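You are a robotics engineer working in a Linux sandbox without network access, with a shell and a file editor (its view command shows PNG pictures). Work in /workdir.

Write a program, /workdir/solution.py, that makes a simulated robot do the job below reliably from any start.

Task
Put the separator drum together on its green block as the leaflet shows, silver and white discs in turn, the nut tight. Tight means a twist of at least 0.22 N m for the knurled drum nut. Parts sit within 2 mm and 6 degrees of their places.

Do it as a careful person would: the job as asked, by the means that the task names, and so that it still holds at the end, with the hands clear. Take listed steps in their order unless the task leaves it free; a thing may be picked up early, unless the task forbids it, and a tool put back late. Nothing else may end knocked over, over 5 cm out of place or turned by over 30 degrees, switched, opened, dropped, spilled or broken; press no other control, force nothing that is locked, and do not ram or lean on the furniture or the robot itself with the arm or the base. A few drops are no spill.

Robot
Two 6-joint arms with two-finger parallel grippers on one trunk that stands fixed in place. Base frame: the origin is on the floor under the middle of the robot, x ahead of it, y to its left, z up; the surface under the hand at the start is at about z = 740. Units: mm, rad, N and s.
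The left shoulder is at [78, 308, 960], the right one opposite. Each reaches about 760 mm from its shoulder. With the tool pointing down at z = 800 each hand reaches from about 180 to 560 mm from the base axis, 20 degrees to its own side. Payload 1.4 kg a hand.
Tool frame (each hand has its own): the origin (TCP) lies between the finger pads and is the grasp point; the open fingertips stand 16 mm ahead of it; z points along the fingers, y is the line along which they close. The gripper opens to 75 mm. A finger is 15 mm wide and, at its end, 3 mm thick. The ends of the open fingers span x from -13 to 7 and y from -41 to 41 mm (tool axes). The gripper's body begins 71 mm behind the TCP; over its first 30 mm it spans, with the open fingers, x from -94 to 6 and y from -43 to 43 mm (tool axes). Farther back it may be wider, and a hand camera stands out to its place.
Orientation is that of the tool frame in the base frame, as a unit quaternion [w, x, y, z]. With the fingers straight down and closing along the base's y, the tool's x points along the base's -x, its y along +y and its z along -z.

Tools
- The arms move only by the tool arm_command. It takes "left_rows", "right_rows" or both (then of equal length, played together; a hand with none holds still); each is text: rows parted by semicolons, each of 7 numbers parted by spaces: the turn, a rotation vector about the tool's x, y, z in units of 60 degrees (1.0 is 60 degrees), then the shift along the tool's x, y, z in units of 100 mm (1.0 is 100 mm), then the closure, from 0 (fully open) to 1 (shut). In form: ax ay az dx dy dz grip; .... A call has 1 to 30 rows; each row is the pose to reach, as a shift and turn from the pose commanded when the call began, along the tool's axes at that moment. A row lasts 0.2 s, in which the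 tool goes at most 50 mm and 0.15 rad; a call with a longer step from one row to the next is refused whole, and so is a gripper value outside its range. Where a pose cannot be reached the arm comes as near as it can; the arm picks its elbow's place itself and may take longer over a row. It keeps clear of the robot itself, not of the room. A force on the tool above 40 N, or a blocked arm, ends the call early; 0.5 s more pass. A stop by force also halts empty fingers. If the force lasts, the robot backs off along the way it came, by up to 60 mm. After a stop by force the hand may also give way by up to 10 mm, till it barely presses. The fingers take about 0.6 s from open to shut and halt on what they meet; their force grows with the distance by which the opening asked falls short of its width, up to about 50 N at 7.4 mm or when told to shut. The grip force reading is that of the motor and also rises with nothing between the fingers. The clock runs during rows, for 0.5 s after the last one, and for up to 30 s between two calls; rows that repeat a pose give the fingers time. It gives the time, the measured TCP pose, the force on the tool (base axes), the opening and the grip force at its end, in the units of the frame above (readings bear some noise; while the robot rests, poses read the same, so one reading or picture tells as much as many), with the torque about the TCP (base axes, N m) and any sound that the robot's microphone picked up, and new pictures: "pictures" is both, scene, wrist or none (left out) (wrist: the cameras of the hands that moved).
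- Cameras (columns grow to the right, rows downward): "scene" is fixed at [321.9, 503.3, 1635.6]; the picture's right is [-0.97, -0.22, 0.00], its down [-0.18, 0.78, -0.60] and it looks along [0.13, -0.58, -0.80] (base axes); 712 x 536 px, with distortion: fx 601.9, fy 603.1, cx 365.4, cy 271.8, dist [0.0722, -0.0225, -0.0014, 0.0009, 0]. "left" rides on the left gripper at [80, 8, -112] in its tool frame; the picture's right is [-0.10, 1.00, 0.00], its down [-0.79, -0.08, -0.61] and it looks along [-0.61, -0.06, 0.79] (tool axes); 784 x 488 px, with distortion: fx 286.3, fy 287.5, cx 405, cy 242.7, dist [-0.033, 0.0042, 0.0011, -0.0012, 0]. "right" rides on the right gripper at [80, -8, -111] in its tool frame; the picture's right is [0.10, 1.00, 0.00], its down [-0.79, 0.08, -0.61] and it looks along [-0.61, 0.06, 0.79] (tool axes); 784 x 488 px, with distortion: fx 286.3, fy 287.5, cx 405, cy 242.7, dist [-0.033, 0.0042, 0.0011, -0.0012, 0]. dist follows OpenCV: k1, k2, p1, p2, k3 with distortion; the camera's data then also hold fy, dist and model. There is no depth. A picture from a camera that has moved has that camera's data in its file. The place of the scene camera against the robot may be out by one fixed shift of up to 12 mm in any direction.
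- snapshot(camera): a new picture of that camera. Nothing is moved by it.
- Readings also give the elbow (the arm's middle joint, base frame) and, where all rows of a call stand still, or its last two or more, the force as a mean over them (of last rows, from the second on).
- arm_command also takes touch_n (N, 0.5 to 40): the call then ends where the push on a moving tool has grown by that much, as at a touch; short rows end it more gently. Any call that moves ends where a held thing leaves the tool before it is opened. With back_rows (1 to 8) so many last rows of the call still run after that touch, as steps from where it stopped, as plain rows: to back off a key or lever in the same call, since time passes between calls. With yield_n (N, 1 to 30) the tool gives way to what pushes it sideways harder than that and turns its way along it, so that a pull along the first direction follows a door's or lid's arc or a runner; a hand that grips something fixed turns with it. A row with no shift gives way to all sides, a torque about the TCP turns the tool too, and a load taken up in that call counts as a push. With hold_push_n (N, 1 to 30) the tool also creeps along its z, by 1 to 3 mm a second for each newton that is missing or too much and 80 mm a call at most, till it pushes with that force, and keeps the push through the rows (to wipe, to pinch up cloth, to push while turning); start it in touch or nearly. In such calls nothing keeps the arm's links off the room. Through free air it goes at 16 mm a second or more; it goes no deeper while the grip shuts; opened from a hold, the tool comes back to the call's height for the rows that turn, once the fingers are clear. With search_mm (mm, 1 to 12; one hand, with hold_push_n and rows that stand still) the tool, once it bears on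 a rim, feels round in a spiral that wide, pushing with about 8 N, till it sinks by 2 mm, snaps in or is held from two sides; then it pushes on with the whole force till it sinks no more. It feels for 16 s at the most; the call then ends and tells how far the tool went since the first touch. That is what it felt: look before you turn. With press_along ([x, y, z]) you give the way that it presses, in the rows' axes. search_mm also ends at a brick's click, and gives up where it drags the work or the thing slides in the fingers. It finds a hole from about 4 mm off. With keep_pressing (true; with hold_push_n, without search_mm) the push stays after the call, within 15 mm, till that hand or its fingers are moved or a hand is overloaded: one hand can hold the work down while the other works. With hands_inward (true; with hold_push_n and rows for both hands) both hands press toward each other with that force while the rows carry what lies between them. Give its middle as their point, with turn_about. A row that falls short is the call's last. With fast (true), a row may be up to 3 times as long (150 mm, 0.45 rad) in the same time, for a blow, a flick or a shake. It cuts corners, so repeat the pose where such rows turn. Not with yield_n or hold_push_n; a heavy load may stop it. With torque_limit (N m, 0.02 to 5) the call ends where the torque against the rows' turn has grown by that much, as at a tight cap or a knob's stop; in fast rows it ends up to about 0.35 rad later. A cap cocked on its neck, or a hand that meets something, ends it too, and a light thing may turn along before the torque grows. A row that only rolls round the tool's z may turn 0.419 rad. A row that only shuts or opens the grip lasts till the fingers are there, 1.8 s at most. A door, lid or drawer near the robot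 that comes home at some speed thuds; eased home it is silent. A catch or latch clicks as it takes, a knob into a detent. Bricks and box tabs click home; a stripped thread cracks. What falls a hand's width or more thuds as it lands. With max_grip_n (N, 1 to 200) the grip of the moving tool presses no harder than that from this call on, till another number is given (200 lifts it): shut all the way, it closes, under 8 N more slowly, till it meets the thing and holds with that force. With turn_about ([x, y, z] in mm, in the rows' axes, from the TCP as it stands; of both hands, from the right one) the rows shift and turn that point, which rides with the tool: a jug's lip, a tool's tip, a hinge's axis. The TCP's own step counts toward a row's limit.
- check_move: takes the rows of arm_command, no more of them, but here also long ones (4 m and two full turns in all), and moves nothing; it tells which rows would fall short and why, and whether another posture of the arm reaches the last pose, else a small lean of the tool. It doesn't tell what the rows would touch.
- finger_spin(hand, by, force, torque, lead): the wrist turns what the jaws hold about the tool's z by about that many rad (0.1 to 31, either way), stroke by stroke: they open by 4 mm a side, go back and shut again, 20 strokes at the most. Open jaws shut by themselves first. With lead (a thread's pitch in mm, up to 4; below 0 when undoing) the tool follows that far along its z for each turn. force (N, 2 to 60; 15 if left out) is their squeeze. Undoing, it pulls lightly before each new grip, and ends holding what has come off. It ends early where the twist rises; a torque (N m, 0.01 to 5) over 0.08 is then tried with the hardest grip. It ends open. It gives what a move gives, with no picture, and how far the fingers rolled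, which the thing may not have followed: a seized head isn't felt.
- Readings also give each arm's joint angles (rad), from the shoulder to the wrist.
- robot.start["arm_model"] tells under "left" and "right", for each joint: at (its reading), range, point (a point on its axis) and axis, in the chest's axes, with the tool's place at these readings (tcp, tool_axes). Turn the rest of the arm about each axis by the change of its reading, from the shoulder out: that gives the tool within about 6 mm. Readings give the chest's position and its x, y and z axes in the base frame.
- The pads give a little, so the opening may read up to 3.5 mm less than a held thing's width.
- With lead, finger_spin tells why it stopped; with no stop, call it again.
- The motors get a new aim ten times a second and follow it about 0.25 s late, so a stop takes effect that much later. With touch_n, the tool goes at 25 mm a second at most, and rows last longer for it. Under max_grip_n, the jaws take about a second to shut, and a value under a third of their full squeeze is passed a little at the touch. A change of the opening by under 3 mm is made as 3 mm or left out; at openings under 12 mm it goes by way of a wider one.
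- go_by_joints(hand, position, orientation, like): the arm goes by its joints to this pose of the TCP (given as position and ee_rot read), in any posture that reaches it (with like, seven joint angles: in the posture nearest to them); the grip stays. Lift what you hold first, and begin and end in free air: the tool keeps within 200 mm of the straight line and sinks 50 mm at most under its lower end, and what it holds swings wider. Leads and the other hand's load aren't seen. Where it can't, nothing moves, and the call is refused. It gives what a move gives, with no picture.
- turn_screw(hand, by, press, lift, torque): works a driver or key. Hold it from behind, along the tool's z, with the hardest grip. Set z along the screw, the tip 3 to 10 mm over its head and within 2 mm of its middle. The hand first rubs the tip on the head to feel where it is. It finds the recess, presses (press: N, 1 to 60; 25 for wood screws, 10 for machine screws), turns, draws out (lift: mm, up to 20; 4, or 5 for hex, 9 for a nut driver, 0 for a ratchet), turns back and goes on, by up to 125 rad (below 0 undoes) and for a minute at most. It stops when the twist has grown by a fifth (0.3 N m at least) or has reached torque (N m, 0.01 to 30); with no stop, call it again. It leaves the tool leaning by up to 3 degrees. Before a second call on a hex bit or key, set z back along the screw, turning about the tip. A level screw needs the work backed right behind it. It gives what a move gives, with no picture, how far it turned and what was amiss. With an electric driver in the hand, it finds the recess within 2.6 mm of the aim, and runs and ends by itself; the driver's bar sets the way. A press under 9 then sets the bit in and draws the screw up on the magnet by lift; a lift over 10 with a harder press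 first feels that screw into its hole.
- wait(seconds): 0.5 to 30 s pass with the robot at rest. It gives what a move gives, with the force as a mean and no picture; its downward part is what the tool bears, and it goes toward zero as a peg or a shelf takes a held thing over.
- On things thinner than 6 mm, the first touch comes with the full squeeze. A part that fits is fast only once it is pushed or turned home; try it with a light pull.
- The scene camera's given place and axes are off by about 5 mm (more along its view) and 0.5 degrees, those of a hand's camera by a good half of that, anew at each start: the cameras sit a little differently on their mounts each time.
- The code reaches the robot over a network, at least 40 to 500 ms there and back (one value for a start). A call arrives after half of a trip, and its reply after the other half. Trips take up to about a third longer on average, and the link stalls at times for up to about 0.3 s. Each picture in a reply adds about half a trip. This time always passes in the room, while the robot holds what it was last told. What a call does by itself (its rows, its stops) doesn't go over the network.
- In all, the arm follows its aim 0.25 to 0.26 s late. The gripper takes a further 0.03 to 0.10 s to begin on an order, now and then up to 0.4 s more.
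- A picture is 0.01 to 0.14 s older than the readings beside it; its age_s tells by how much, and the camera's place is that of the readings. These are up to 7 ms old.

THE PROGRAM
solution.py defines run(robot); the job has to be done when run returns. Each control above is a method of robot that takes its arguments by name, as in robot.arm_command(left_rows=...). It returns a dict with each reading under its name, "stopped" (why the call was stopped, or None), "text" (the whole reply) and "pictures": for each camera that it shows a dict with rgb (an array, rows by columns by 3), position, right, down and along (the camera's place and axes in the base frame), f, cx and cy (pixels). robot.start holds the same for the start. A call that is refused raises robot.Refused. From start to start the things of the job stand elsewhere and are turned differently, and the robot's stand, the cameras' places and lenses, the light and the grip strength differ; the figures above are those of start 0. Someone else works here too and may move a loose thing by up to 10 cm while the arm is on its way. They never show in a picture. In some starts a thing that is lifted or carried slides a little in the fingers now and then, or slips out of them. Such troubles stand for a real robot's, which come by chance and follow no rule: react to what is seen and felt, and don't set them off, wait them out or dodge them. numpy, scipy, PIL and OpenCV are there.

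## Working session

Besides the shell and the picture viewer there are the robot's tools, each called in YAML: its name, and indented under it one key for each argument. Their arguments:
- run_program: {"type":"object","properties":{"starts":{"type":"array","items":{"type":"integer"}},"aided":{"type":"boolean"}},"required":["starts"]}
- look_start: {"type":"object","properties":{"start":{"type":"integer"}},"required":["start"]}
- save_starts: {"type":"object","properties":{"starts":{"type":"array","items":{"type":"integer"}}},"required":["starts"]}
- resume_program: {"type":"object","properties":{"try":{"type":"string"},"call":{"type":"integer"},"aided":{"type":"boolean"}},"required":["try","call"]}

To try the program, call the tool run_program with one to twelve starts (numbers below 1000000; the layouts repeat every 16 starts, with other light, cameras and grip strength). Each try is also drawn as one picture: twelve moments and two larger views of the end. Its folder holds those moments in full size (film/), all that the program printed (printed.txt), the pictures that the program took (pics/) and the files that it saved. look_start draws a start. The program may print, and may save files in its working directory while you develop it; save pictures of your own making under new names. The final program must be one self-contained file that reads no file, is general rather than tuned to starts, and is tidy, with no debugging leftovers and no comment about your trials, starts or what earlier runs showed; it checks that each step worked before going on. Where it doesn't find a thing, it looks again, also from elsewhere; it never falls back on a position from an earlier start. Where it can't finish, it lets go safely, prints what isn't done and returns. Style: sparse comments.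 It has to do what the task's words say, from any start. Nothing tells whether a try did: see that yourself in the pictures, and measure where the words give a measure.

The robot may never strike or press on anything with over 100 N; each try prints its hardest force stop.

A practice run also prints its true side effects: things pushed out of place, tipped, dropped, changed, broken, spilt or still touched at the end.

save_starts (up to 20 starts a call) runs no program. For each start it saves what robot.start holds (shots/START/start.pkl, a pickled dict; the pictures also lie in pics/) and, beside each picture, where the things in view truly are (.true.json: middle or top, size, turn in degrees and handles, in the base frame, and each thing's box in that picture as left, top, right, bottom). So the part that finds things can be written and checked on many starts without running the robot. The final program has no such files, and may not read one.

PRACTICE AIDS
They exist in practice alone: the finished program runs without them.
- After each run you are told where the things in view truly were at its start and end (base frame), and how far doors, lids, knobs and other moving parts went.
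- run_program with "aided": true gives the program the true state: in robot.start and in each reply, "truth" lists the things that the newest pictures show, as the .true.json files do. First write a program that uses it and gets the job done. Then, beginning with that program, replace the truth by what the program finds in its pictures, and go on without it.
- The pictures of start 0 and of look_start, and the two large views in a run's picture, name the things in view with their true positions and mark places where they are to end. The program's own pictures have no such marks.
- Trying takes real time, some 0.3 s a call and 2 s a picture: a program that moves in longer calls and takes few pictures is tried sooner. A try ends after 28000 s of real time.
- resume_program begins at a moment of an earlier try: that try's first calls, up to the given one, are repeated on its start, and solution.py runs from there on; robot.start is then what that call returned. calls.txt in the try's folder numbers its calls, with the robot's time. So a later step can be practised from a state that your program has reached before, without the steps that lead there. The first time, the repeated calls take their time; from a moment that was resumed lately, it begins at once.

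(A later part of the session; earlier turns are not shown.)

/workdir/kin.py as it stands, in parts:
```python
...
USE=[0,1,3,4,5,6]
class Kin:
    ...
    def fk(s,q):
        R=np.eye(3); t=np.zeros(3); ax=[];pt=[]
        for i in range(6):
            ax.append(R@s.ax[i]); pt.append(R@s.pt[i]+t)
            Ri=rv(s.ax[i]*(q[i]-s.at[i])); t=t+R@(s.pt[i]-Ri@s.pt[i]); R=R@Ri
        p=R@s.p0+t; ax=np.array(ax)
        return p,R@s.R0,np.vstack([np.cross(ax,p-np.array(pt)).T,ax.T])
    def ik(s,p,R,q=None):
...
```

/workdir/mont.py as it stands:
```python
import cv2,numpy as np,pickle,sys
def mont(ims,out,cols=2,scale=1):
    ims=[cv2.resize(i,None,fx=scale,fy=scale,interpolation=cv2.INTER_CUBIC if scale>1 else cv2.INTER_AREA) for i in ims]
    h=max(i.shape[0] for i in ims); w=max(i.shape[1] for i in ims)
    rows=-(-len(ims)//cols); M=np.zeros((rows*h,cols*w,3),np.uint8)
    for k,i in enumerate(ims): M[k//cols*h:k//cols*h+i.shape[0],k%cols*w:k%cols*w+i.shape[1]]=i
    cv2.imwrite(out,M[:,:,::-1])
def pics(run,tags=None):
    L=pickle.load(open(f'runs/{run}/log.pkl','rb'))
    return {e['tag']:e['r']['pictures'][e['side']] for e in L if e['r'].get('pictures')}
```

run_program:
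  starts: [0,1,7]

```text
start 0: the program ran to its end; ended at 290 s after 290 calls; force stops 0; side effects: none; picture: runs/004_start0/film.png
truly, at the start (base frame, mm): green drum block middle [454.0, -79.0, 752.0], turned -158.0 degrees; drum bottom middle [556.0, -270.0, 794.0], turned -19.0 degrees; rubber sealing ring middle [431.0, -356.0, 761.0], turned 1.0 degrees; disc holder middle [525.0, -354.0, 775.0], turned 1.0 degrees; silver disc middle [377.0, 134.0, 768.0], turned 2.0 degrees; white disc middle [380.0, 54.0, 768.0], turned 2.0 degrees; silver disc middle [449.0, 216.0, 768.0], turned 2.0 degrees; white disc middle [525.0, 139.0, 768.0], turned 2.0 degrees; silver disc middle [528.0, 59.0, 768.0], turned 2.0 degrees; white disc middle [454.0, 57.0, 768.0], turned 2.0 degrees; silver disc middle [375.0, 214.0, 768.0], turned 2.0 degrees; red dividing cone middle [451.0, 136.0, 773.0], turned 2.0 degrees; drum cover middle [391.0, -261.0, 779.0], turned -64.0 degrees; knurled drum nut middle [484.0, -293.0, 756.0], turned 1.0 degrees; white drying board middle [472.0, -295.0, 749.0], turned 1.0 degrees; noodle machine crank middle [574.0, 644.0, 927.0], turned to 0.0 degrees (shut 0.0, open 360.0)
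truly, at the end (base frame, mm): green drum block middle [454.0, -79.0, 752.0], turned -158.0 degrees; drum bottom middle [556.0, -270.0, 794.0], turned -19.0 degrees; rubber sealing ring middle [431.0, -356.0, 761.0], turned 1.0 degrees; disc holder middle [525.0, -354.0, 775.0], turned 1.0 degrees; silver disc middle [377.0, 134.0, 768.0], turned 2.0 degrees; white disc middle [380.0, 54.0, 768.0], turned 2.0 degrees; silver disc middle [449.0, 216.0, 768.0], turned 2.0 degrees; white disc middle [525.0, 139.0, 768.0], turned 2.0 degrees; silver disc middle [528.0, 59.0, 768.0], turned 2.0 degrees; white disc middle [454.0, 57.0, 768.0], turned 2.0 degrees; silver disc middle [375.0, 214.0, 768.0], turned 2.0 degrees; red dividing cone middle [451.0, 136.0, 773.0], turned 2.0 degrees; drum cover middle [391.0, -261.0, 779.0], turned -64.0 degrees; knurled drum nut middle [484.0, -293.0, 756.0], turned 1.0 degrees; white drying board middle [472.0, -295.0, 749.0], turned 1.0 degrees; noodle machine crank middle [574.0, 644.0, 927.0], turned to 0.0 degrees (shut 0.0, open 360.0)
truly, parts that move: noodle machine crank turns from 0 (shut) to 360 (open) degrees: 0 at the start, 0 to 0 on the way, 0 at the end
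 right t 2.4 cmd [ 470. -120.  900.] err [-10.3  -3.1   1.2] [ 0.36  1.42 -1.45] F [-8.3, -4.5, -2.5] open 75.0 0.0 None
 right t 141.8 cmd [ 312.6 -240.2  960.3] err [ 8.8  5.6 -0.8] [ 0.58 -0.81  1.48] F [5.5, 1.0, 1.4] open 75.0 0.0 None
 left t 145.0 cmd [430. 160. 880.] err [-10.9   3.3   0.2] [-0.02  1.48 -0.88] F [-5.9, 2.9, -0.7] open 75.0 0.1 None
 left t 289.5 cmd [286.8 422.5 958. ] err [ 6.  -1.2  0. ] [-0.2  -2.06  1.03] F [-0.8, -1.1, 0.9] open 75.0 0.2 None

start 1: the program ran to its end; ended at 293 s after 290 calls; force stops 0; side effects: none; picture: runs/004_start1/film.png
truly, at the start (base frame, mm): green drum block middle [436.0, -62.0, 752.0], turned -2.0 degrees; drum bottom middle [520.0, -205.0, 794.0], turned -49.0 degrees; rubber sealing ring middle [443.0, -360.0, 761.0], turned 0.0 degrees; disc holder middle [537.0, -360.0, 775.0], turned 0.0 degrees; silver disc middle [375.0, 131.0, 768.0], turned 11.0 degrees; white disc middle [390.0, 52.0, 768.0], turned 11.0 degrees; silver disc middle [432.0, 223.0, 768.0], turned 11.0 degrees; white disc middle [520.0, 159.0, 768.0], turned 11.0 degrees; silver disc middle [535.0, 80.0, 768.0], turned 11.0 degrees; white disc middle [462.0, 66.0, 768.0], turned 11.0 degrees; silver disc middle [359.0, 209.0, 768.0], turned 11.0 degrees; red dividing cone middle [447.0, 145.0, 773.0], turned 11.0 degrees; drum cover middle [387.0, -265.0, 779.0], turned 118.0 degrees; knurled drum nut middle [513.0, -283.0, 756.0], turned 76.0 degrees; white drying board middle [485.0, -300.0, 749.0], turned 0.0 degrees; noodle machine crank middle [574.0, 644.0, 927.0], turned to 0.0 degrees (shut 0.0, open 360.0)
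truly, at the end (base frame, mm): green drum block middle [436.0, -62.0, 752.0], turned -2.0 degrees; drum bottom middle [461.0, -235.0, 794.0], turned -45.0 degrees; rubber sealing ring middle [443.0, -360.0, 761.0], turned 0.0 degrees; disc holder middle [537.0, -360.0, 775.0], turned 0.0 degrees; silver disc middle [375.0, 131.0, 768.0], turned 11.0 degrees; white disc middle [390.0, 52.0, 768.0], turned 11.0 degrees; silver disc middle [432.0, 223.0, 768.0], turned 11.0 degrees; white disc middle [520.0, 159.0, 768.0], turned 11.0 degrees; silver disc middle [535.0, 80.0, 768.0], turned 11.0 degrees; white disc middle [462.0, 66.0, 768.0], turned 11.0 degrees; silver disc middle [359.0, 209.0, 768.0], turned 11.0 degrees; red dividing cone middle [447.0, 145.0, 773.0], turned 11.0 degrees; drum cover middle [387.0, -265.0, 779.0], turned 118.0 degrees; knurled drum nut middle [513.0, -283.0, 756.0], turned 76.0 degrees; white drying board middle [485.0, -300.0, 749.0], turned 0.0 degrees; noodle machine crank middle [574.0, 644.0, 927.0], turned to 0.0 degrees (shut 0.0, open 360.0)
truly, parts that move: noodle machine crank turns from 0 (shut) to 360 (open) degrees: 0 at the start, 0 to 0 on the way, 0 at the end
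 right t 1.8 cmd [ 470. -120.  900.] err [-10.3  -6.2   0.1] [-0.13  2.28 -1.74] F [-8.9, -3.9, -2.7] open 75.0 0.0 None
 right t 148.6 cmd [ 348.8 -182.2  960.6] err [ 4.7  6.1 -3.8] [ 0.69 -0.12  1.6 ] F [8.3, 3.5, 2.0] open 75.0 0.1 None
 left t 151.8 cmd [430. 160. 880.] err [-10.4   3.5  -0.4] [ 0.05  1.49 -0.61] F [-6.7, 1.6, -1.5] open 75.0 0.1 None
 left t 292.9 cmd [286.6 424.5 958.3] err [ 6.4 -1.7  1. ] [ 0.02 -2.17  1.26] F [-1.8, -0.7, -0.4] open 75.0 0.1 None

start 7: the program ran to its end; ended at 334 s after 290 calls; force stops 0; side effects: none; picture: runs/004_start7/film.png
truly, at the start (base frame, mm): green drum block middle [456.0, -82.0, 752.0], turned -92.0 degrees; drum bottom middle [537.0, -234.0, 794.0], turned 12.0 degrees; rubber sealing ring middle [443.0, -360.0, 761.0], turned 0.0 degrees; disc holder middle [537.0, -360.0, 775.0], turned 0.0 degrees; silver disc middle [385.0, 157.0, 768.0], turned 7.0 degrees; white disc middle [395.0, 78.0, 768.0], turned 7.0 degrees; silver disc middle [448.0, 246.0, 768.0], turned 7.0 degrees; white disc middle [531.0, 177.0, 768.0], turned 7.0 degrees; silver disc middle [542.0, 97.0, 768.0], turned 7.0 degrees; white disc middle [468.0, 88.0, 768.0], turned 7.0 degrees; silver disc middle [374.0, 237.0, 768.0], turned 7.0 degrees; red dividing cone middle [458.0, 167.0, 773.0], turned 7.0 degrees; drum cover middle [439.0, -238.0, 779.0], turned 0.0 degrees; knurled drum nut middle [497.0, -298.0, 756.0], turned 0.0 degrees; white drying board middle [485.0, -300.0, 749.0], turned 0.0 degrees; noodle machine crank middle [574.0, 644.0, 927.0], turned to 0.0 degrees (shut 0.0, open 360.0)
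truly, at the end (base frame, mm): green drum block middle [456.0, -82.0, 752.0], turned -92.0 degrees; drum bottom middle [537.0, -234.0, 794.0], turned 12.0 degrees; rubber sealing ring middle [443.0, -360.0, 761.0], turned 0.0 degrees; disc holder middle [537.0, -360.0, 775.0], turned 0.0 degrees; silver disc middle [385.0, 157.0, 768.0], turned 7.0 degrees; white disc middle [395.0, 78.0, 768.0], turned 7.0 degrees; silver disc middle [448.0, 246.0, 768.0], turned 7.0 degrees; white disc middle [531.0, 177.0, 768.0], turned 7.0 degrees; silver disc middle [542.0, 97.0, 768.0], turned 7.0 degrees; white disc middle [468.0, 88.0, 768.0], turned 7.0 degrees; silver disc middle [374.0, 237.0, 768.0], turned 7.0 degrees; red dividing cone middle [458.0, 167.0, 773.0], turned 7.0 degrees; drum cover middle [439.0, -238.0, 779.0], turned 0.0 degrees; knurled drum nut middle [497.0, -298.0, 756.0], turned 0.0 degrees; white drying board middle [485.0, -300.0, 749.0], turned 0.0 degrees; noodle machine crank middle [574.0, 644.0, 927.0], turned to 0.0 degrees (shut 0.0, open 360.0)
truly, parts that move: noodle machine crank turns from 0 (shut) to 360 (open) degrees: 0 at the start, 0 to 0 on the way, 0 at the end
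 right t 2.1 cmd [ 470. -120.  900.] err [-6.2 -4.7  3.8] [ 0.08  1.36 -1.16] F [-7.4, -4.2, -0.5] open 75.1 0.1 None
 right t 162.1 cmd [ 349.7 -184.8  959.4] err [ 8.5  1.3 -4.7] [-0.8  -1.27  2.63] F [6.4, 3.7, 2.0] open 75.1 0.1 None
 left t 165.4 cmd [430. 160. 880.] err [-10.1   1.1   0.4] [-0.17  1.28 -0.89] F [-6.4, 2.9, -0.2] open 75.1 0.0 None
 left t 334.2 cmd [284.8 429.9 956.7] err [ 0.4 -5.5 -3.7] [-0.55 -1.26  1.27] F [-5.0, -4.1, -3.8] open 75.1 0.1 None
```

```bash
ls /workdir/runs; python3 -c "import matplotlib; print(matplotlib.__version__)"
```

```text
002_start0
003_start0
004_start0
004_start1
004_start7Traceback (most recent call last):
  File "<string>", line 1, in <module>
    import matplotlib; print(matplotlib.__version__)
    ^^^^^^^^^^^^^^^^^
ModuleNotFoundError: No module named 'matplotlib'
```

```bash
cd /workdir; cat > plot.py <<'E'
import cv2,numpy as np
def scatter(panels,out,cols=3,W=480,H=300):
    rows=-(-len(panels)//cols); M=np.full((rows*H,cols*W,3),255,np.uint8)
    C=[(255,0,0),(0,0,255),(0,150,0),(150,0,150),(0,150,200),(100,100,100)]
    for k,(title,sets) in enumerate(panels):
        im=M[k//cols*H:(k//cols+1)*H,k%cols*W:(k%cols+1)*W]
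        X=np.concatenate([s[0] for s in sets]);Y=np.concatenate([s[1] for s in sets])
        x0,x1,y0,y1=X.min(),X.max()+1e-9,Y.min(),Y.max()+1e-9
        f=lambda x,y:(int(45+(x-x0)/(x1-x0)*(W-55)),int(H-20-(y-y0)/(y1-y0)*(H-40)))
        for t in np.linspace(y0,y1,7):
            cv2.line(im,f(x0,t),f(x1,t),(230,230,230)); cv2.putText(im,'%.3g'%t,(0,f(x0,t)[1]),0,.35,(0,0,0))
        for t in np.linspace(x0,x1,5): cv2.putText(im,'%.3g'%t,(f(t,y0)[0]-15,H-5),0,.35,(0,0,0))
        cv2.putText(im,title,(60,12),0,.45,(0,0,0))
        for c,s in zip(C*5,sets):
            for x,y in zip(*s[:2]): cv2.circle(im,f(x,y),2,c,-1)
    cv2.imwrite(out,M)
E
cat > an_id.py <<'E'
import pickle
from kin import *; from plot import *
np.set_printoptions(precision=1,suppress=True,linewidth=200)
P=[[] for _ in range(6)]
for s0 in(0,1,7):
  st=pickle.load(open(f'shots/{s0}/start.pkl','rb'))
  L=pickle.load(open(f'runs/004_start{s0}/log.pkl','rb'))
  for s in('right','left'):
    k=Kin(st,s); E=[e for e in L if e['side']==s]
    q=np.array([np.array(e['r'][s+'_joint angles'])[USE] for e in E])
    qc=np.array([k.ik(e['cp'],e['cR'],x)[0] for e,x in zip(E,q)])
    dq=np.diff(q,axis=0)*1000; err=(qc-q)[1:]*1000
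    still=np.array([e['tag']=='still' for e in E])[1:]
    for j in range(6): P[j].append((np.clip(dq[:,j],-60,60),err[:,j]))
    if s0==0 and s=='right':
        for i in range(100,143): print(E[i+1]['tag'].ljust(6),dq[i],err[i])
    print(s0,s,'still dq',np.abs(dq[still]).mean(0))
scatter([(f'j{j+1} err vs dq',P[j]) for j in range(6)],'v/a.png',W=520,H=400)
E
python3 an_id.py
```

```text
id     [0. 2. 0. 2. 2. 0.] [7.  5.9 8.9 9.7 1.6 0.1]
id     [0. 0. 6. 1. 0. 0.] [ 9.   9.9  7.9 16.7  4.6  5.1]
id     [ 4.  0.  0. 13.  0.  0.] [ 7.  13.9 12.9 11.7  7.6 10.1]
id     [0. 0. 9. 3. 0. 3.] [ 9.  17.9  8.9 16.7 10.6 12.1]
id     [ 2.  0.  2. 14.  0.  3.] [ 9.  21.9 11.9 10.7 13.6 14.1]
still  [0. 0. 0. 0. 0. 0.] [ 9.  21.9 11.9 10.7 13.6 14.1]
id     [3. 0. 7. 3. 3. 6.] [ 8.  25.9  9.9 15.7 13.6 13.1]
id     [2. 4. 3. 9. 2. 3.] [ 8.  25.9 11.9 14.7 14.6 15.1]
id     [3. 3. 7. 7. 4. 7.] [ 7.  26.9  9.9 15.7 13.6 13.1]
id     [0. 2. 9. 5. 1. 4.] [ 9.  28.9  5.9 18.7 15.6 14.1]
id     [ 2. 10.  0. 14.  2.  7.] [ 9.  22.9 10.9 12.7 16.6 12.1]
id     [2. 4. 2. 9. 7. 5.] [ 9.  22.9 13.9 11.7 12.6 12.1]
id     [3. 2. 9. 4. 2. 2.] [ 8.  24.9  9.9 15.7 13.6 15.1]
id     [ 0.  3.  3. 12.  0.  3.] [10.  25.9 11.9 11.7 16.6 17.1]
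id     [4. 5. 5. 7. 5. 9.] [ 8.  24.9 11.9 12.7 14.6 13.1]
id     [2. 4. 6. 3. 2. 5.] [ 8.  24.9 10.9 17.7 15.6 13.1]
still  [0. 2. 1. 0. 1. 0.] [ 8.  22.9  9.9 17.7 14.6 13.1]
id     [ 3.  6.  2. 14.  4.  5.] [ 7.  20.9 12.9 11.7 13.6 13.1]
id     [4. 4. 4. 9. 2. 6.] [ 5.  20.9 13.9 10.7 14.6 12.1]
id     [ -20.  -79.  -23. -291. -108.  101.] [ -8.3 -25.7 -14.3 -33.5 -16.3  18.9]
id     [  0.  -1.   0. -20.  -6.   7.] [ -6.3 -20.7  -9.3  -5.5  -7.3  16.9]
id     [-1.  0.  0. -7. -1.  0.] [ -7.3 -24.7 -14.3  -6.5  -9.3  11.9]
id     [ 0.  0. -2.  0. -2. -2.] [ -9.3 -28.7 -17.3 -14.5 -10.3   8.9]
id     [-2. -2. -9. -8. -2.  0.] [ -9.3 -30.7 -13.3 -14.5 -11.3   3.9]
id     [-2. -5.  0. -7. -2.  0.] [ -9.3 -29.7 -18.3 -15.5 -12.3  -1.1]
id     [-2.  0. -5. -9. -1.  0.] [ -9.3 -33.7 -18.2 -14.5 -14.3  -6.1]
id     [-3. -6. -3. -7. -6. -2.] [ -8.3 -31.7 -20.2 -15.5 -11.3  -9.1]
still  [ 0. -1.  0. -2. -1.  0.] [ -8.3 -30.7 -20.3 -13.5 -10.3  -9.1]
id     [ 0. -2. -6. -3.  1.  0.] [-10.3 -32.7 -19.2 -18.5 -14.3 -14.1]
id     [-5. -3. -7. -6. -8. -7.] [ -7.3 -33.7 -17.2 -20.5  -9.3 -12.1]
id     [  0. -11.  -1. -15.   0.   0.] [ -9.3 -26.7 -21.3 -13.5 -12.3 -17.1]
id     [ -2.  -2.   0. -11.  -4.  -8.] [ -9.3 -28.7 -26.2 -10.5 -11.3 -14.1]
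id     [ -2.   0. -14.  -1.   0.  -2.] [ -9.3 -32.7 -17.2 -17.5 -14.3 -17.1]
id     [-2. -1. -7. -2. -3. -9.] [ -9.3 -35.7 -15.2 -23.5 -14.3 -13.1]
id     [ -1.  -9.  -2. -11.  -2.  -2.] [-10.3 -30.7 -18.2 -20.5 -15.3 -16.1]
id     [ -4.  -2. -12.  -7.  -5.  -7.] [ -8.3 -32.7 -11.3 -21.5 -13.3 -14.1]
id     [  0.  -7.   0. -12.  -2.   0.] [-10.3 -29.7 -16.2 -17.5 -14.3 -19.1]
id     [ -5.  -3.  -2.  -9.  -9. -10.] [ -7.3 -30.7 -19.2 -16.5  -8.3 -14.1]
still  [ 0.  0.  0.  0.  0. -2.] [ -7.3 -30.7 -19.2 -16.5  -8.3 -12.1]
id     [ -2.  -2. -10.  -3.   0.  -2.] [ -7.3 -32.7 -14.2 -21.5 -11.3 -15.1]
id     [ 0. -7.  0. -9. -3. -3.] [ -9.3 -29.7 -19.2 -20.5 -11.3 -17.1]
id     [-2. -5. -9. -7.  0. -9.] [ -9.3 -28.7 -15.2 -21.5 -14.3 -13.1]
id     [ -3.  -2.   0. -12.  -4.  -7.] [ -8.3 -30.7 -20.2 -17.5 -13.3 -11.1]
0 right still dq [0.2 0.4 0.7 0.8 1.  0.8]
0 left still dq [0.3 0.2 1.2 2.3 0.3 1.9]
1 right still dq [0.6 0.6 0.9 2.8 0.8 0.5]
1 left still dq [0.  0.2 0.8 1.2 0.2 1.7]
7 right still dq [0.5 1.7 0.8 2.5 0.8 2.7]
7 left still dq [0.5 0.  0.7 2.5 0.7 2.1]
```

View /workdir/v/a.png

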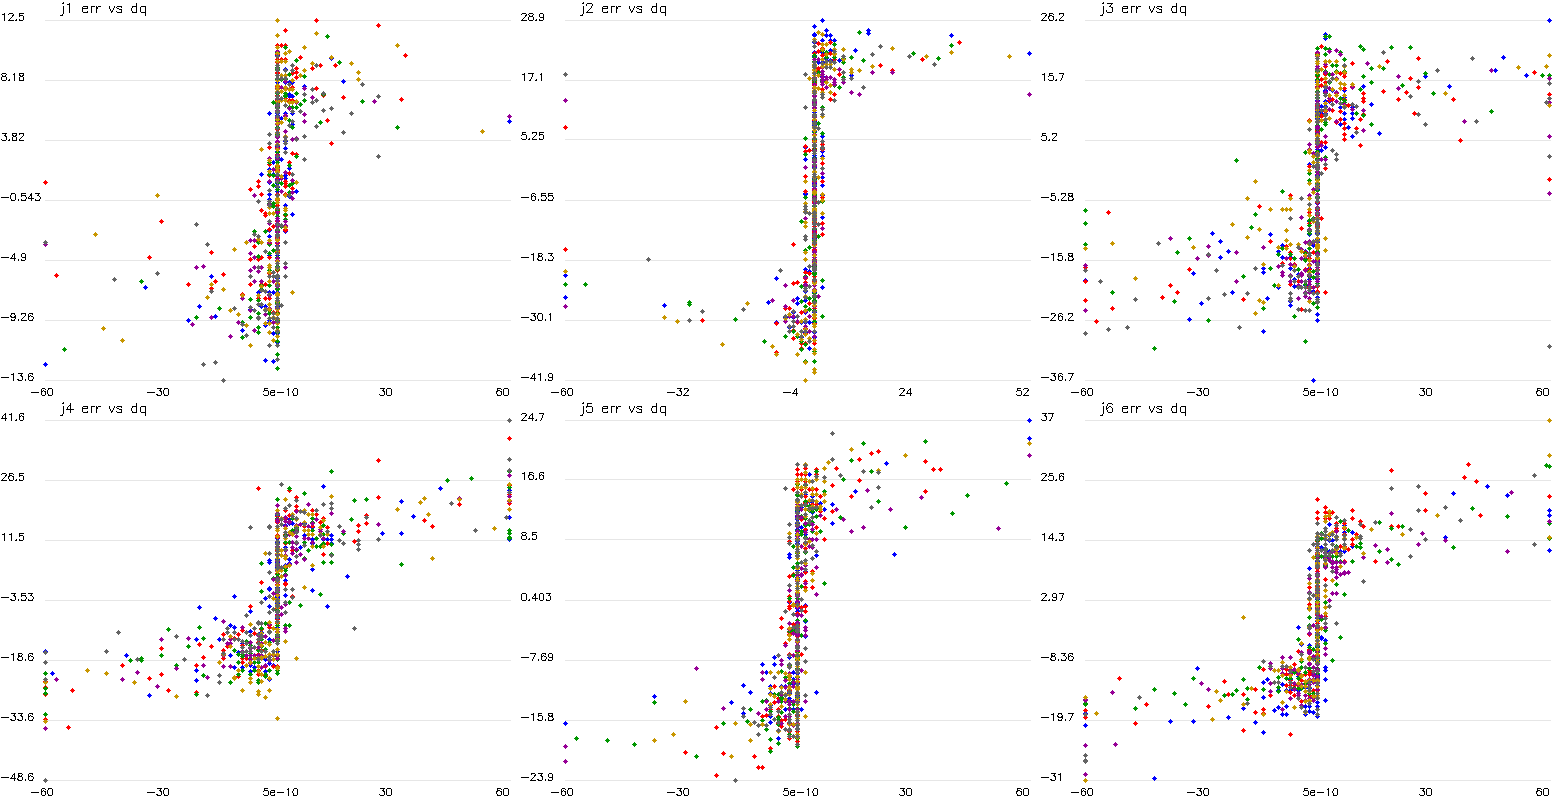

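```bash
cd /workdir
cat > an_id2.py <<'E'
import pickle
from kin import *
np.set_printoptions(precision=2,suppress=True,linewidth=200)
for s0 in(0,7):
  st=pickle.load(open(f'shots/{s0}/start.pkl','rb'))
  L=pickle.load(open(f'runs/004_start{s0}/log.pkl','rb'))
  for s in('right',):
    k=Kin(st,s); E=[e for e in L if e['side']==s][1:-1]
    q=np.array([np.array(e['r'][s+'_joint angles'])[USE] for e in E])
    qc=np.array([k.ik(e['cp'],e['cR'],x)[0] for e,x in zip(E,q)])
    W=np.array([np.r_[e['r'][s+'_force'],e['r'][s+'_moment']] for e in E])
    T=[]
    for x,w in zip(q,W):
        J=k.fk(x)[2]; J[:3]/=1000; T.append(-J.T@w)
    X=np.c_[qc-q,np.ones(len(q))]
    A,*_=np.linalg.lstsq(X,np.array(T),rcond=None); print(A.T,(X@A-T).std(0))
    A,*_=np.linalg.lstsq(X,W,rcond=None); print(A.T,(X@A-W).std(0)); print(J.T)
E
python3 an_id2.py
```

```text
[[ 60.61   1.1   -6.26   1.05   0.88  -1.64   0.01]
 [ -6.35  12.69  66.2    9.07  -5.43   5.18   0.01]
 [  2.57 -31.57 100.61  17.79 -11.52  10.07   0.15]
 [  3.93 -37.    61.35  14.7   -7.9    5.81   0.12]
 [-22.92  -0.22   0.97  -0.66   4.72  -1.76  -0.02]
 [  6.11  -0.86   1.6    0.68   0.22   5.46   0.  ]] [0.23 0.38 0.69 0.48 0.09 0.04]
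[[  87.68 -150.51  202.36   40.02  -23.66   29.62    0.59]
 [ -97.09  -75.95  109.73   13.54  -25.82   10.07    0.21]
 [ -12.05   49.93  118.23    3.6    -6.14   13.13   -0.04]
 [   0.24    0.05    0.1     2.26    4.76   -1.56    0.01]
 [  -1.14    0.29   -0.53   -4.43    2.37   -0.34    0.  ]
 [  -0.81    0.09    0.3     0.29    1.9     4.65   -0.01]] [1.79 0.99 0.71 0.03 0.03 0.03]
[[-0.19  0.46  0.    0.    0.    1.  ]
 [-0.01 -0.   -0.48 -0.37  0.93  0.  ]
 [-0.22 -0.09 -0.35 -0.37  0.93  0.  ]
 [-0.21 -0.08 -0.1  -0.37  0.93  0.  ]
 [ 0.06 -0.15 -0.   -0.76 -0.31 -0.57]
 [-0.02  0.04 -0.    0.51  0.25 -0.82]]
[[ 49.67  -2.22   6.35  -0.36   1.49   2.1   -0.04]
 [  4.07   7.54  66.37   3.88  -3.3    4.6   -0.27]
 [ 13.16 -39.65 106.2    8.33  -5.02   6.93  -0.51]
 [  8.75 -44.2   66.16   9.09  -3.63   3.46  -0.34]
 [-19.16   0.45  -1.68  -0.43   4.76  -3.78   0.  ]
 [  3.35   0.12   0.82   0.67  -0.46   6.19   0.  ]] [0.26 0.47 0.84 0.57 0.1  0.05]
[[  77.89 -169.85  247.94   18.1   -10.75   24.57   -1.34]
 [ -81.79  -69.47   89.46    8.56   -9.35  -10.68   -0.48]
 [  -2.82   48.85  119.71   -2.61   -9.05    8.43   -0.45]
 [  -1.14   -0.02    0.35    2.29    5.83   -1.05    0.01]
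 [   0.07    0.19   -0.34   -4.96    1.96   -0.35   -0.02]
 [  -0.52    0.25    0.11   -0.02    1.48    5.28   -0.  ]] [2.2  1.01 0.92 0.03 0.03 0.03]
[[-0.15  0.4   0.    0.    0.    1.  ]
 [-0.05 -0.02 -0.41 -0.37  0.93  0.  ]
 [-0.25 -0.1  -0.26 -0.37  0.93 -0.  ]
 [-0.23 -0.09 -0.01 -0.37  0.93 -0.  ]
 [ 0.06 -0.15  0.01 -0.91 -0.37 -0.2 ]
 [-0.02  0.04 -0.    0.2   0.04 -0.98]]
```

```bash
cd /workdir
mkdir -p src; cat > src/a_arm.py <<'E'
import cv2
import numpy as np
from scipy.spatial.transform import Rotation

UP = np.array([0.0, 0.0, 1.0])
JOINTS = [0, 1, 3, 4, 5, 6]
STIFFNESS = np.array([80.0, 80.0, 80.0, 5.0, 5.0, 5.0])


class Trouble(Exception):
    pass


def rot(vector):
    return cv2.Rodrigues(np.asarray(vector, float))[0]


def rotvec(matrix):
    return Rotation.from_matrix(matrix).as_rotvec()


def turn(degrees):
    return rot(UP * np.radians(degrees))


def unit(v):
    return v / np.maximum(np.linalg.norm(v, axis=-1, keepdims=True), 1e-9)


def tool_axes(heading, pitch):
    """Fingers down, leaning by pitch toward heading (degrees)."""
    return turn(heading) @ rot([0, -np.radians(pitch), 0]) @ np.diag([-1.0, 1.0, -1.0])


class Chain:
    def __init__(self, start, side):
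        model = start["arm_model"][side]
        origin, axes = np.array(start["chest position"]), np.array(start["chest axes"])
        self.at = np.array(model["at"])[JOINTS]
        self.limits = np.array(model["range"])[JOINTS]
        self.points = np.array(model["point"])[JOINTS] @ axes + origin
        self.axes = unit(np.array(model["axis"])[JOINTS] @ axes)
        self.tcp = np.array(model["tcp"]) @ axes + origin
        self.tool = rot(rotvec((np.array(model["tool_axes"]) @ axes).T))

    def forward(self, q):
        R, t, axes, points = np.eye(3), np.zeros(3), [], []
        for axis, point, angle in zip(self.axes, self.points, q - self.at):
            axes.append(R @ axis)
            points.append(R @ point + t)
            step = rot(axis * angle)
            R, t = R @ step, t + R @ (point - step @ point)
        p, axes = R @ self.tcp + t, np.array(axes)
        return p, R @ self.tool, np.vstack([np.cross(axes, p - np.array(points)).T, axes.T])

    def inverse(self, p, R, q):
        q, weight = q.copy(), np.array([1, 1, 1, 200, 200, 200.0])
        for _ in range(60):
            here, axes, J = self.forward(q)
            error = np.r_[p - here, rotvec(R @ axes.T)] * weight
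            if np.abs(error).max() < 0.005:
                return q
            J = J * weight[:, None]
            step = np.linalg.solve(J.T @ J + 4 * np.eye(6), J.T @ error)
            q += step * min(1, 0.3 / np.abs(step).max())
        return None

    def allows(self, q, margin):
        if q is None or q[2] < 0.42 + margin:
            return False
        return bool(np.all(q > self.limits[:, 0] + margin) and np.all(q < self.limits[:, 1] - margin))
E
cat > src/t_arm.py <<'E'

import pickle
LOG = []
def dump(): pickle.dump(LOG, open('log.pkl', 'wb'))
def thing(r, name): return [t for t in r['truth'] if t['name'] == name]

class Arm:
    def __init__(self, robot, side):
        self.robot, self.side, self.chain = robot, side, Chain(robot.start, side)
        self.closure = 0.0
        self.q = self.chain.at.copy()
        self.read(robot.start)
        self.aim = self.q.copy()
        self.band = np.array([[-8, -31, -19, -15, -13, -13], [8, 21, 13, 13, 13, 13]]) / 1000
    def read(self, r):
        self.r = r
        w, x, y, z = r[self.side + '_ee_rot']
        self.p, self.R = np.array(r[self.side + '_position']), Rotation.from_quat([x, y, z, w]).as_matrix()
        q = np.array(r[self.side + '_joint angles'])[JOINTS]
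        self.q = q
    def send(self, aims, tag='', **kw):
        for i in range(0, len(aims), 30):
            p0, R0, _ = self.chain.forward(self.aim)
            rows = []
            for q in aims[i:i+30]:
                p, R, _ = self.chain.forward(q)
                rows.append(np.r_[rotvec(R0.T @ R) / (np.pi / 3), R0.T @ (p - p0) / 100, self.closure])
            last = i + 30 >= len(aims)
            r = self.robot.arm_command(**{self.side + '_rows': ';'.join(' '.join('%.6f' % x for x in row) for row in rows)}, **(kw if last else {}))
            self.aim = aims[i:i+30][-1]
            self.read(r)
            if r['stopped'] or 'out of reach' in r['text']: print('PROBLEM', tag, r['stopped'], [k for k in r if 'reach' in k])
        LOG.append(dict(tag=tag, side=self.side, aim=self.aim, r=r))
        return r
    def move(self, p, R, step=25, hold=3, tag='', **kw):
        p = np.array(p, float)
        p0, R0, _ = self.chain.forward(self.q)
        w = rotvec(R @ R0.T)
        n = int(np.ceil(1.5 * max(np.linalg.norm(p - p0) / step, np.linalg.norm(w) / 0.09))) + 1
        q, lag, aims = self.q, self.aim - self.q, []
        for k in range(1, n + 1):
            s = (1 - np.cos(np.pi * k / n)) / 2
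            nq = self.chain.inverse(p0 + s * (p - p0), rot(w * s) @ R0, q)
            if not self.chain.allows(nq, 0.04): print('UNREACH', tag, p, nq); return None
            lag = np.where(nq - q > 2e-4, self.band[1], np.where(nq - q < -2e-4, self.band[0], lag))
            q = nq; aims.append(q + lag)
        prev = self.aim; out = []
        for a in aims:
            pa, Ra, _ = self.chain.forward(a); pb, Rb, _ = self.chain.forward(prev)
            m = int(np.ceil(max(np.linalg.norm(pa - pb) / 45, np.linalg.norm(rotvec(Ra @ Rb.T)) / 0.135, 1)))
            out += [prev + (a - prev) * (j + 1) / m for j in range(m)]; prev = a
        r = self.send(out + [out[-1]] * hold, tag=tag, **kw)
        print(tag, self.side, 't', r['t'], np.round(p), 'err', np.round(self.p - p, 1), np.round((self.q - q) * 1000), 'lag', np.round((self.aim - self.q) * 1000))
        return r
    def heading(self, p): return np.degrees(np.arctan2(p[1] - self.chain.points[0][1], p[0] - self.chain.points[0][0]))
    def to(self, p, pitch, roll=0, **kw): return self.move(p, tool_axes(self.heading(p) + roll, pitch), **kw)
E
cat > e4.py <<'E'
def run(robot):
  try:
    R=Arm(robot,'right'); L=Arm(robot,'left')
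    T=lambda n:np.array(thing(robot.start,n)[0]['centre'])
    g=T('green drum block'); c=T('red dividing cone'); n=T('knurled drum nut')
    P=dict(pictures='wrist')
    L.to([250,420,960],0)
    for i,(d,z,pitch,roll) in enumerate([([-70,-60],930,0,0),([-30,-20],900,15,0),([0,0],900,25,0),([0,0],860,25,0),([0,0],820,25,0),([0,0],860,25,0),([-50,20],870,10,0),([-50,20],870,10,30),([-50,20],870,10,-30),([-50,20],870,10,0),([-20,60],880,30,0)]):
        R.to([g[0]+d[0],g[1]+d[1],z],pitch,roll,tag=f'Rg{i}',**P)
    R.to([g[0]-30,g[1],910],20)
    R.to([n[0]-30,n[1],910],20,tag='Rn0',**P)
    R.to([n[0]-80,n[1],900],0,tag='Rn1',**P)
    R.to([250,-400,960],0)
    for i,(d,z,pitch,roll) in enumerate([([-70,0],930,0,0),([-20,0],900,15,0),([0,0],830,20,0),([0,0],860,20,0),([50,-70],830,25,0),([-70,60],830,10,0),([-70,60],830,10,30)]):
        L.to([c[0]+d[0],c[1]+d[1],z],pitch,roll,tag=f'Lc{i}',**P)
    L.to([c[0]-40,c[1]-50,900],25)
    L.to([g[0],g[1],900],35,tag='Lg0',**P)
    L.to([g[0],g[1],850],35,tag='Lg1',**P)
    L.to([g[0]-60,g[1]+60,850],25,tag='Lg2',**P)
  finally: dump()
E
cat src/a_arm.py src/t_arm.py e4.py > solution.py
```

```text
(no output)
```

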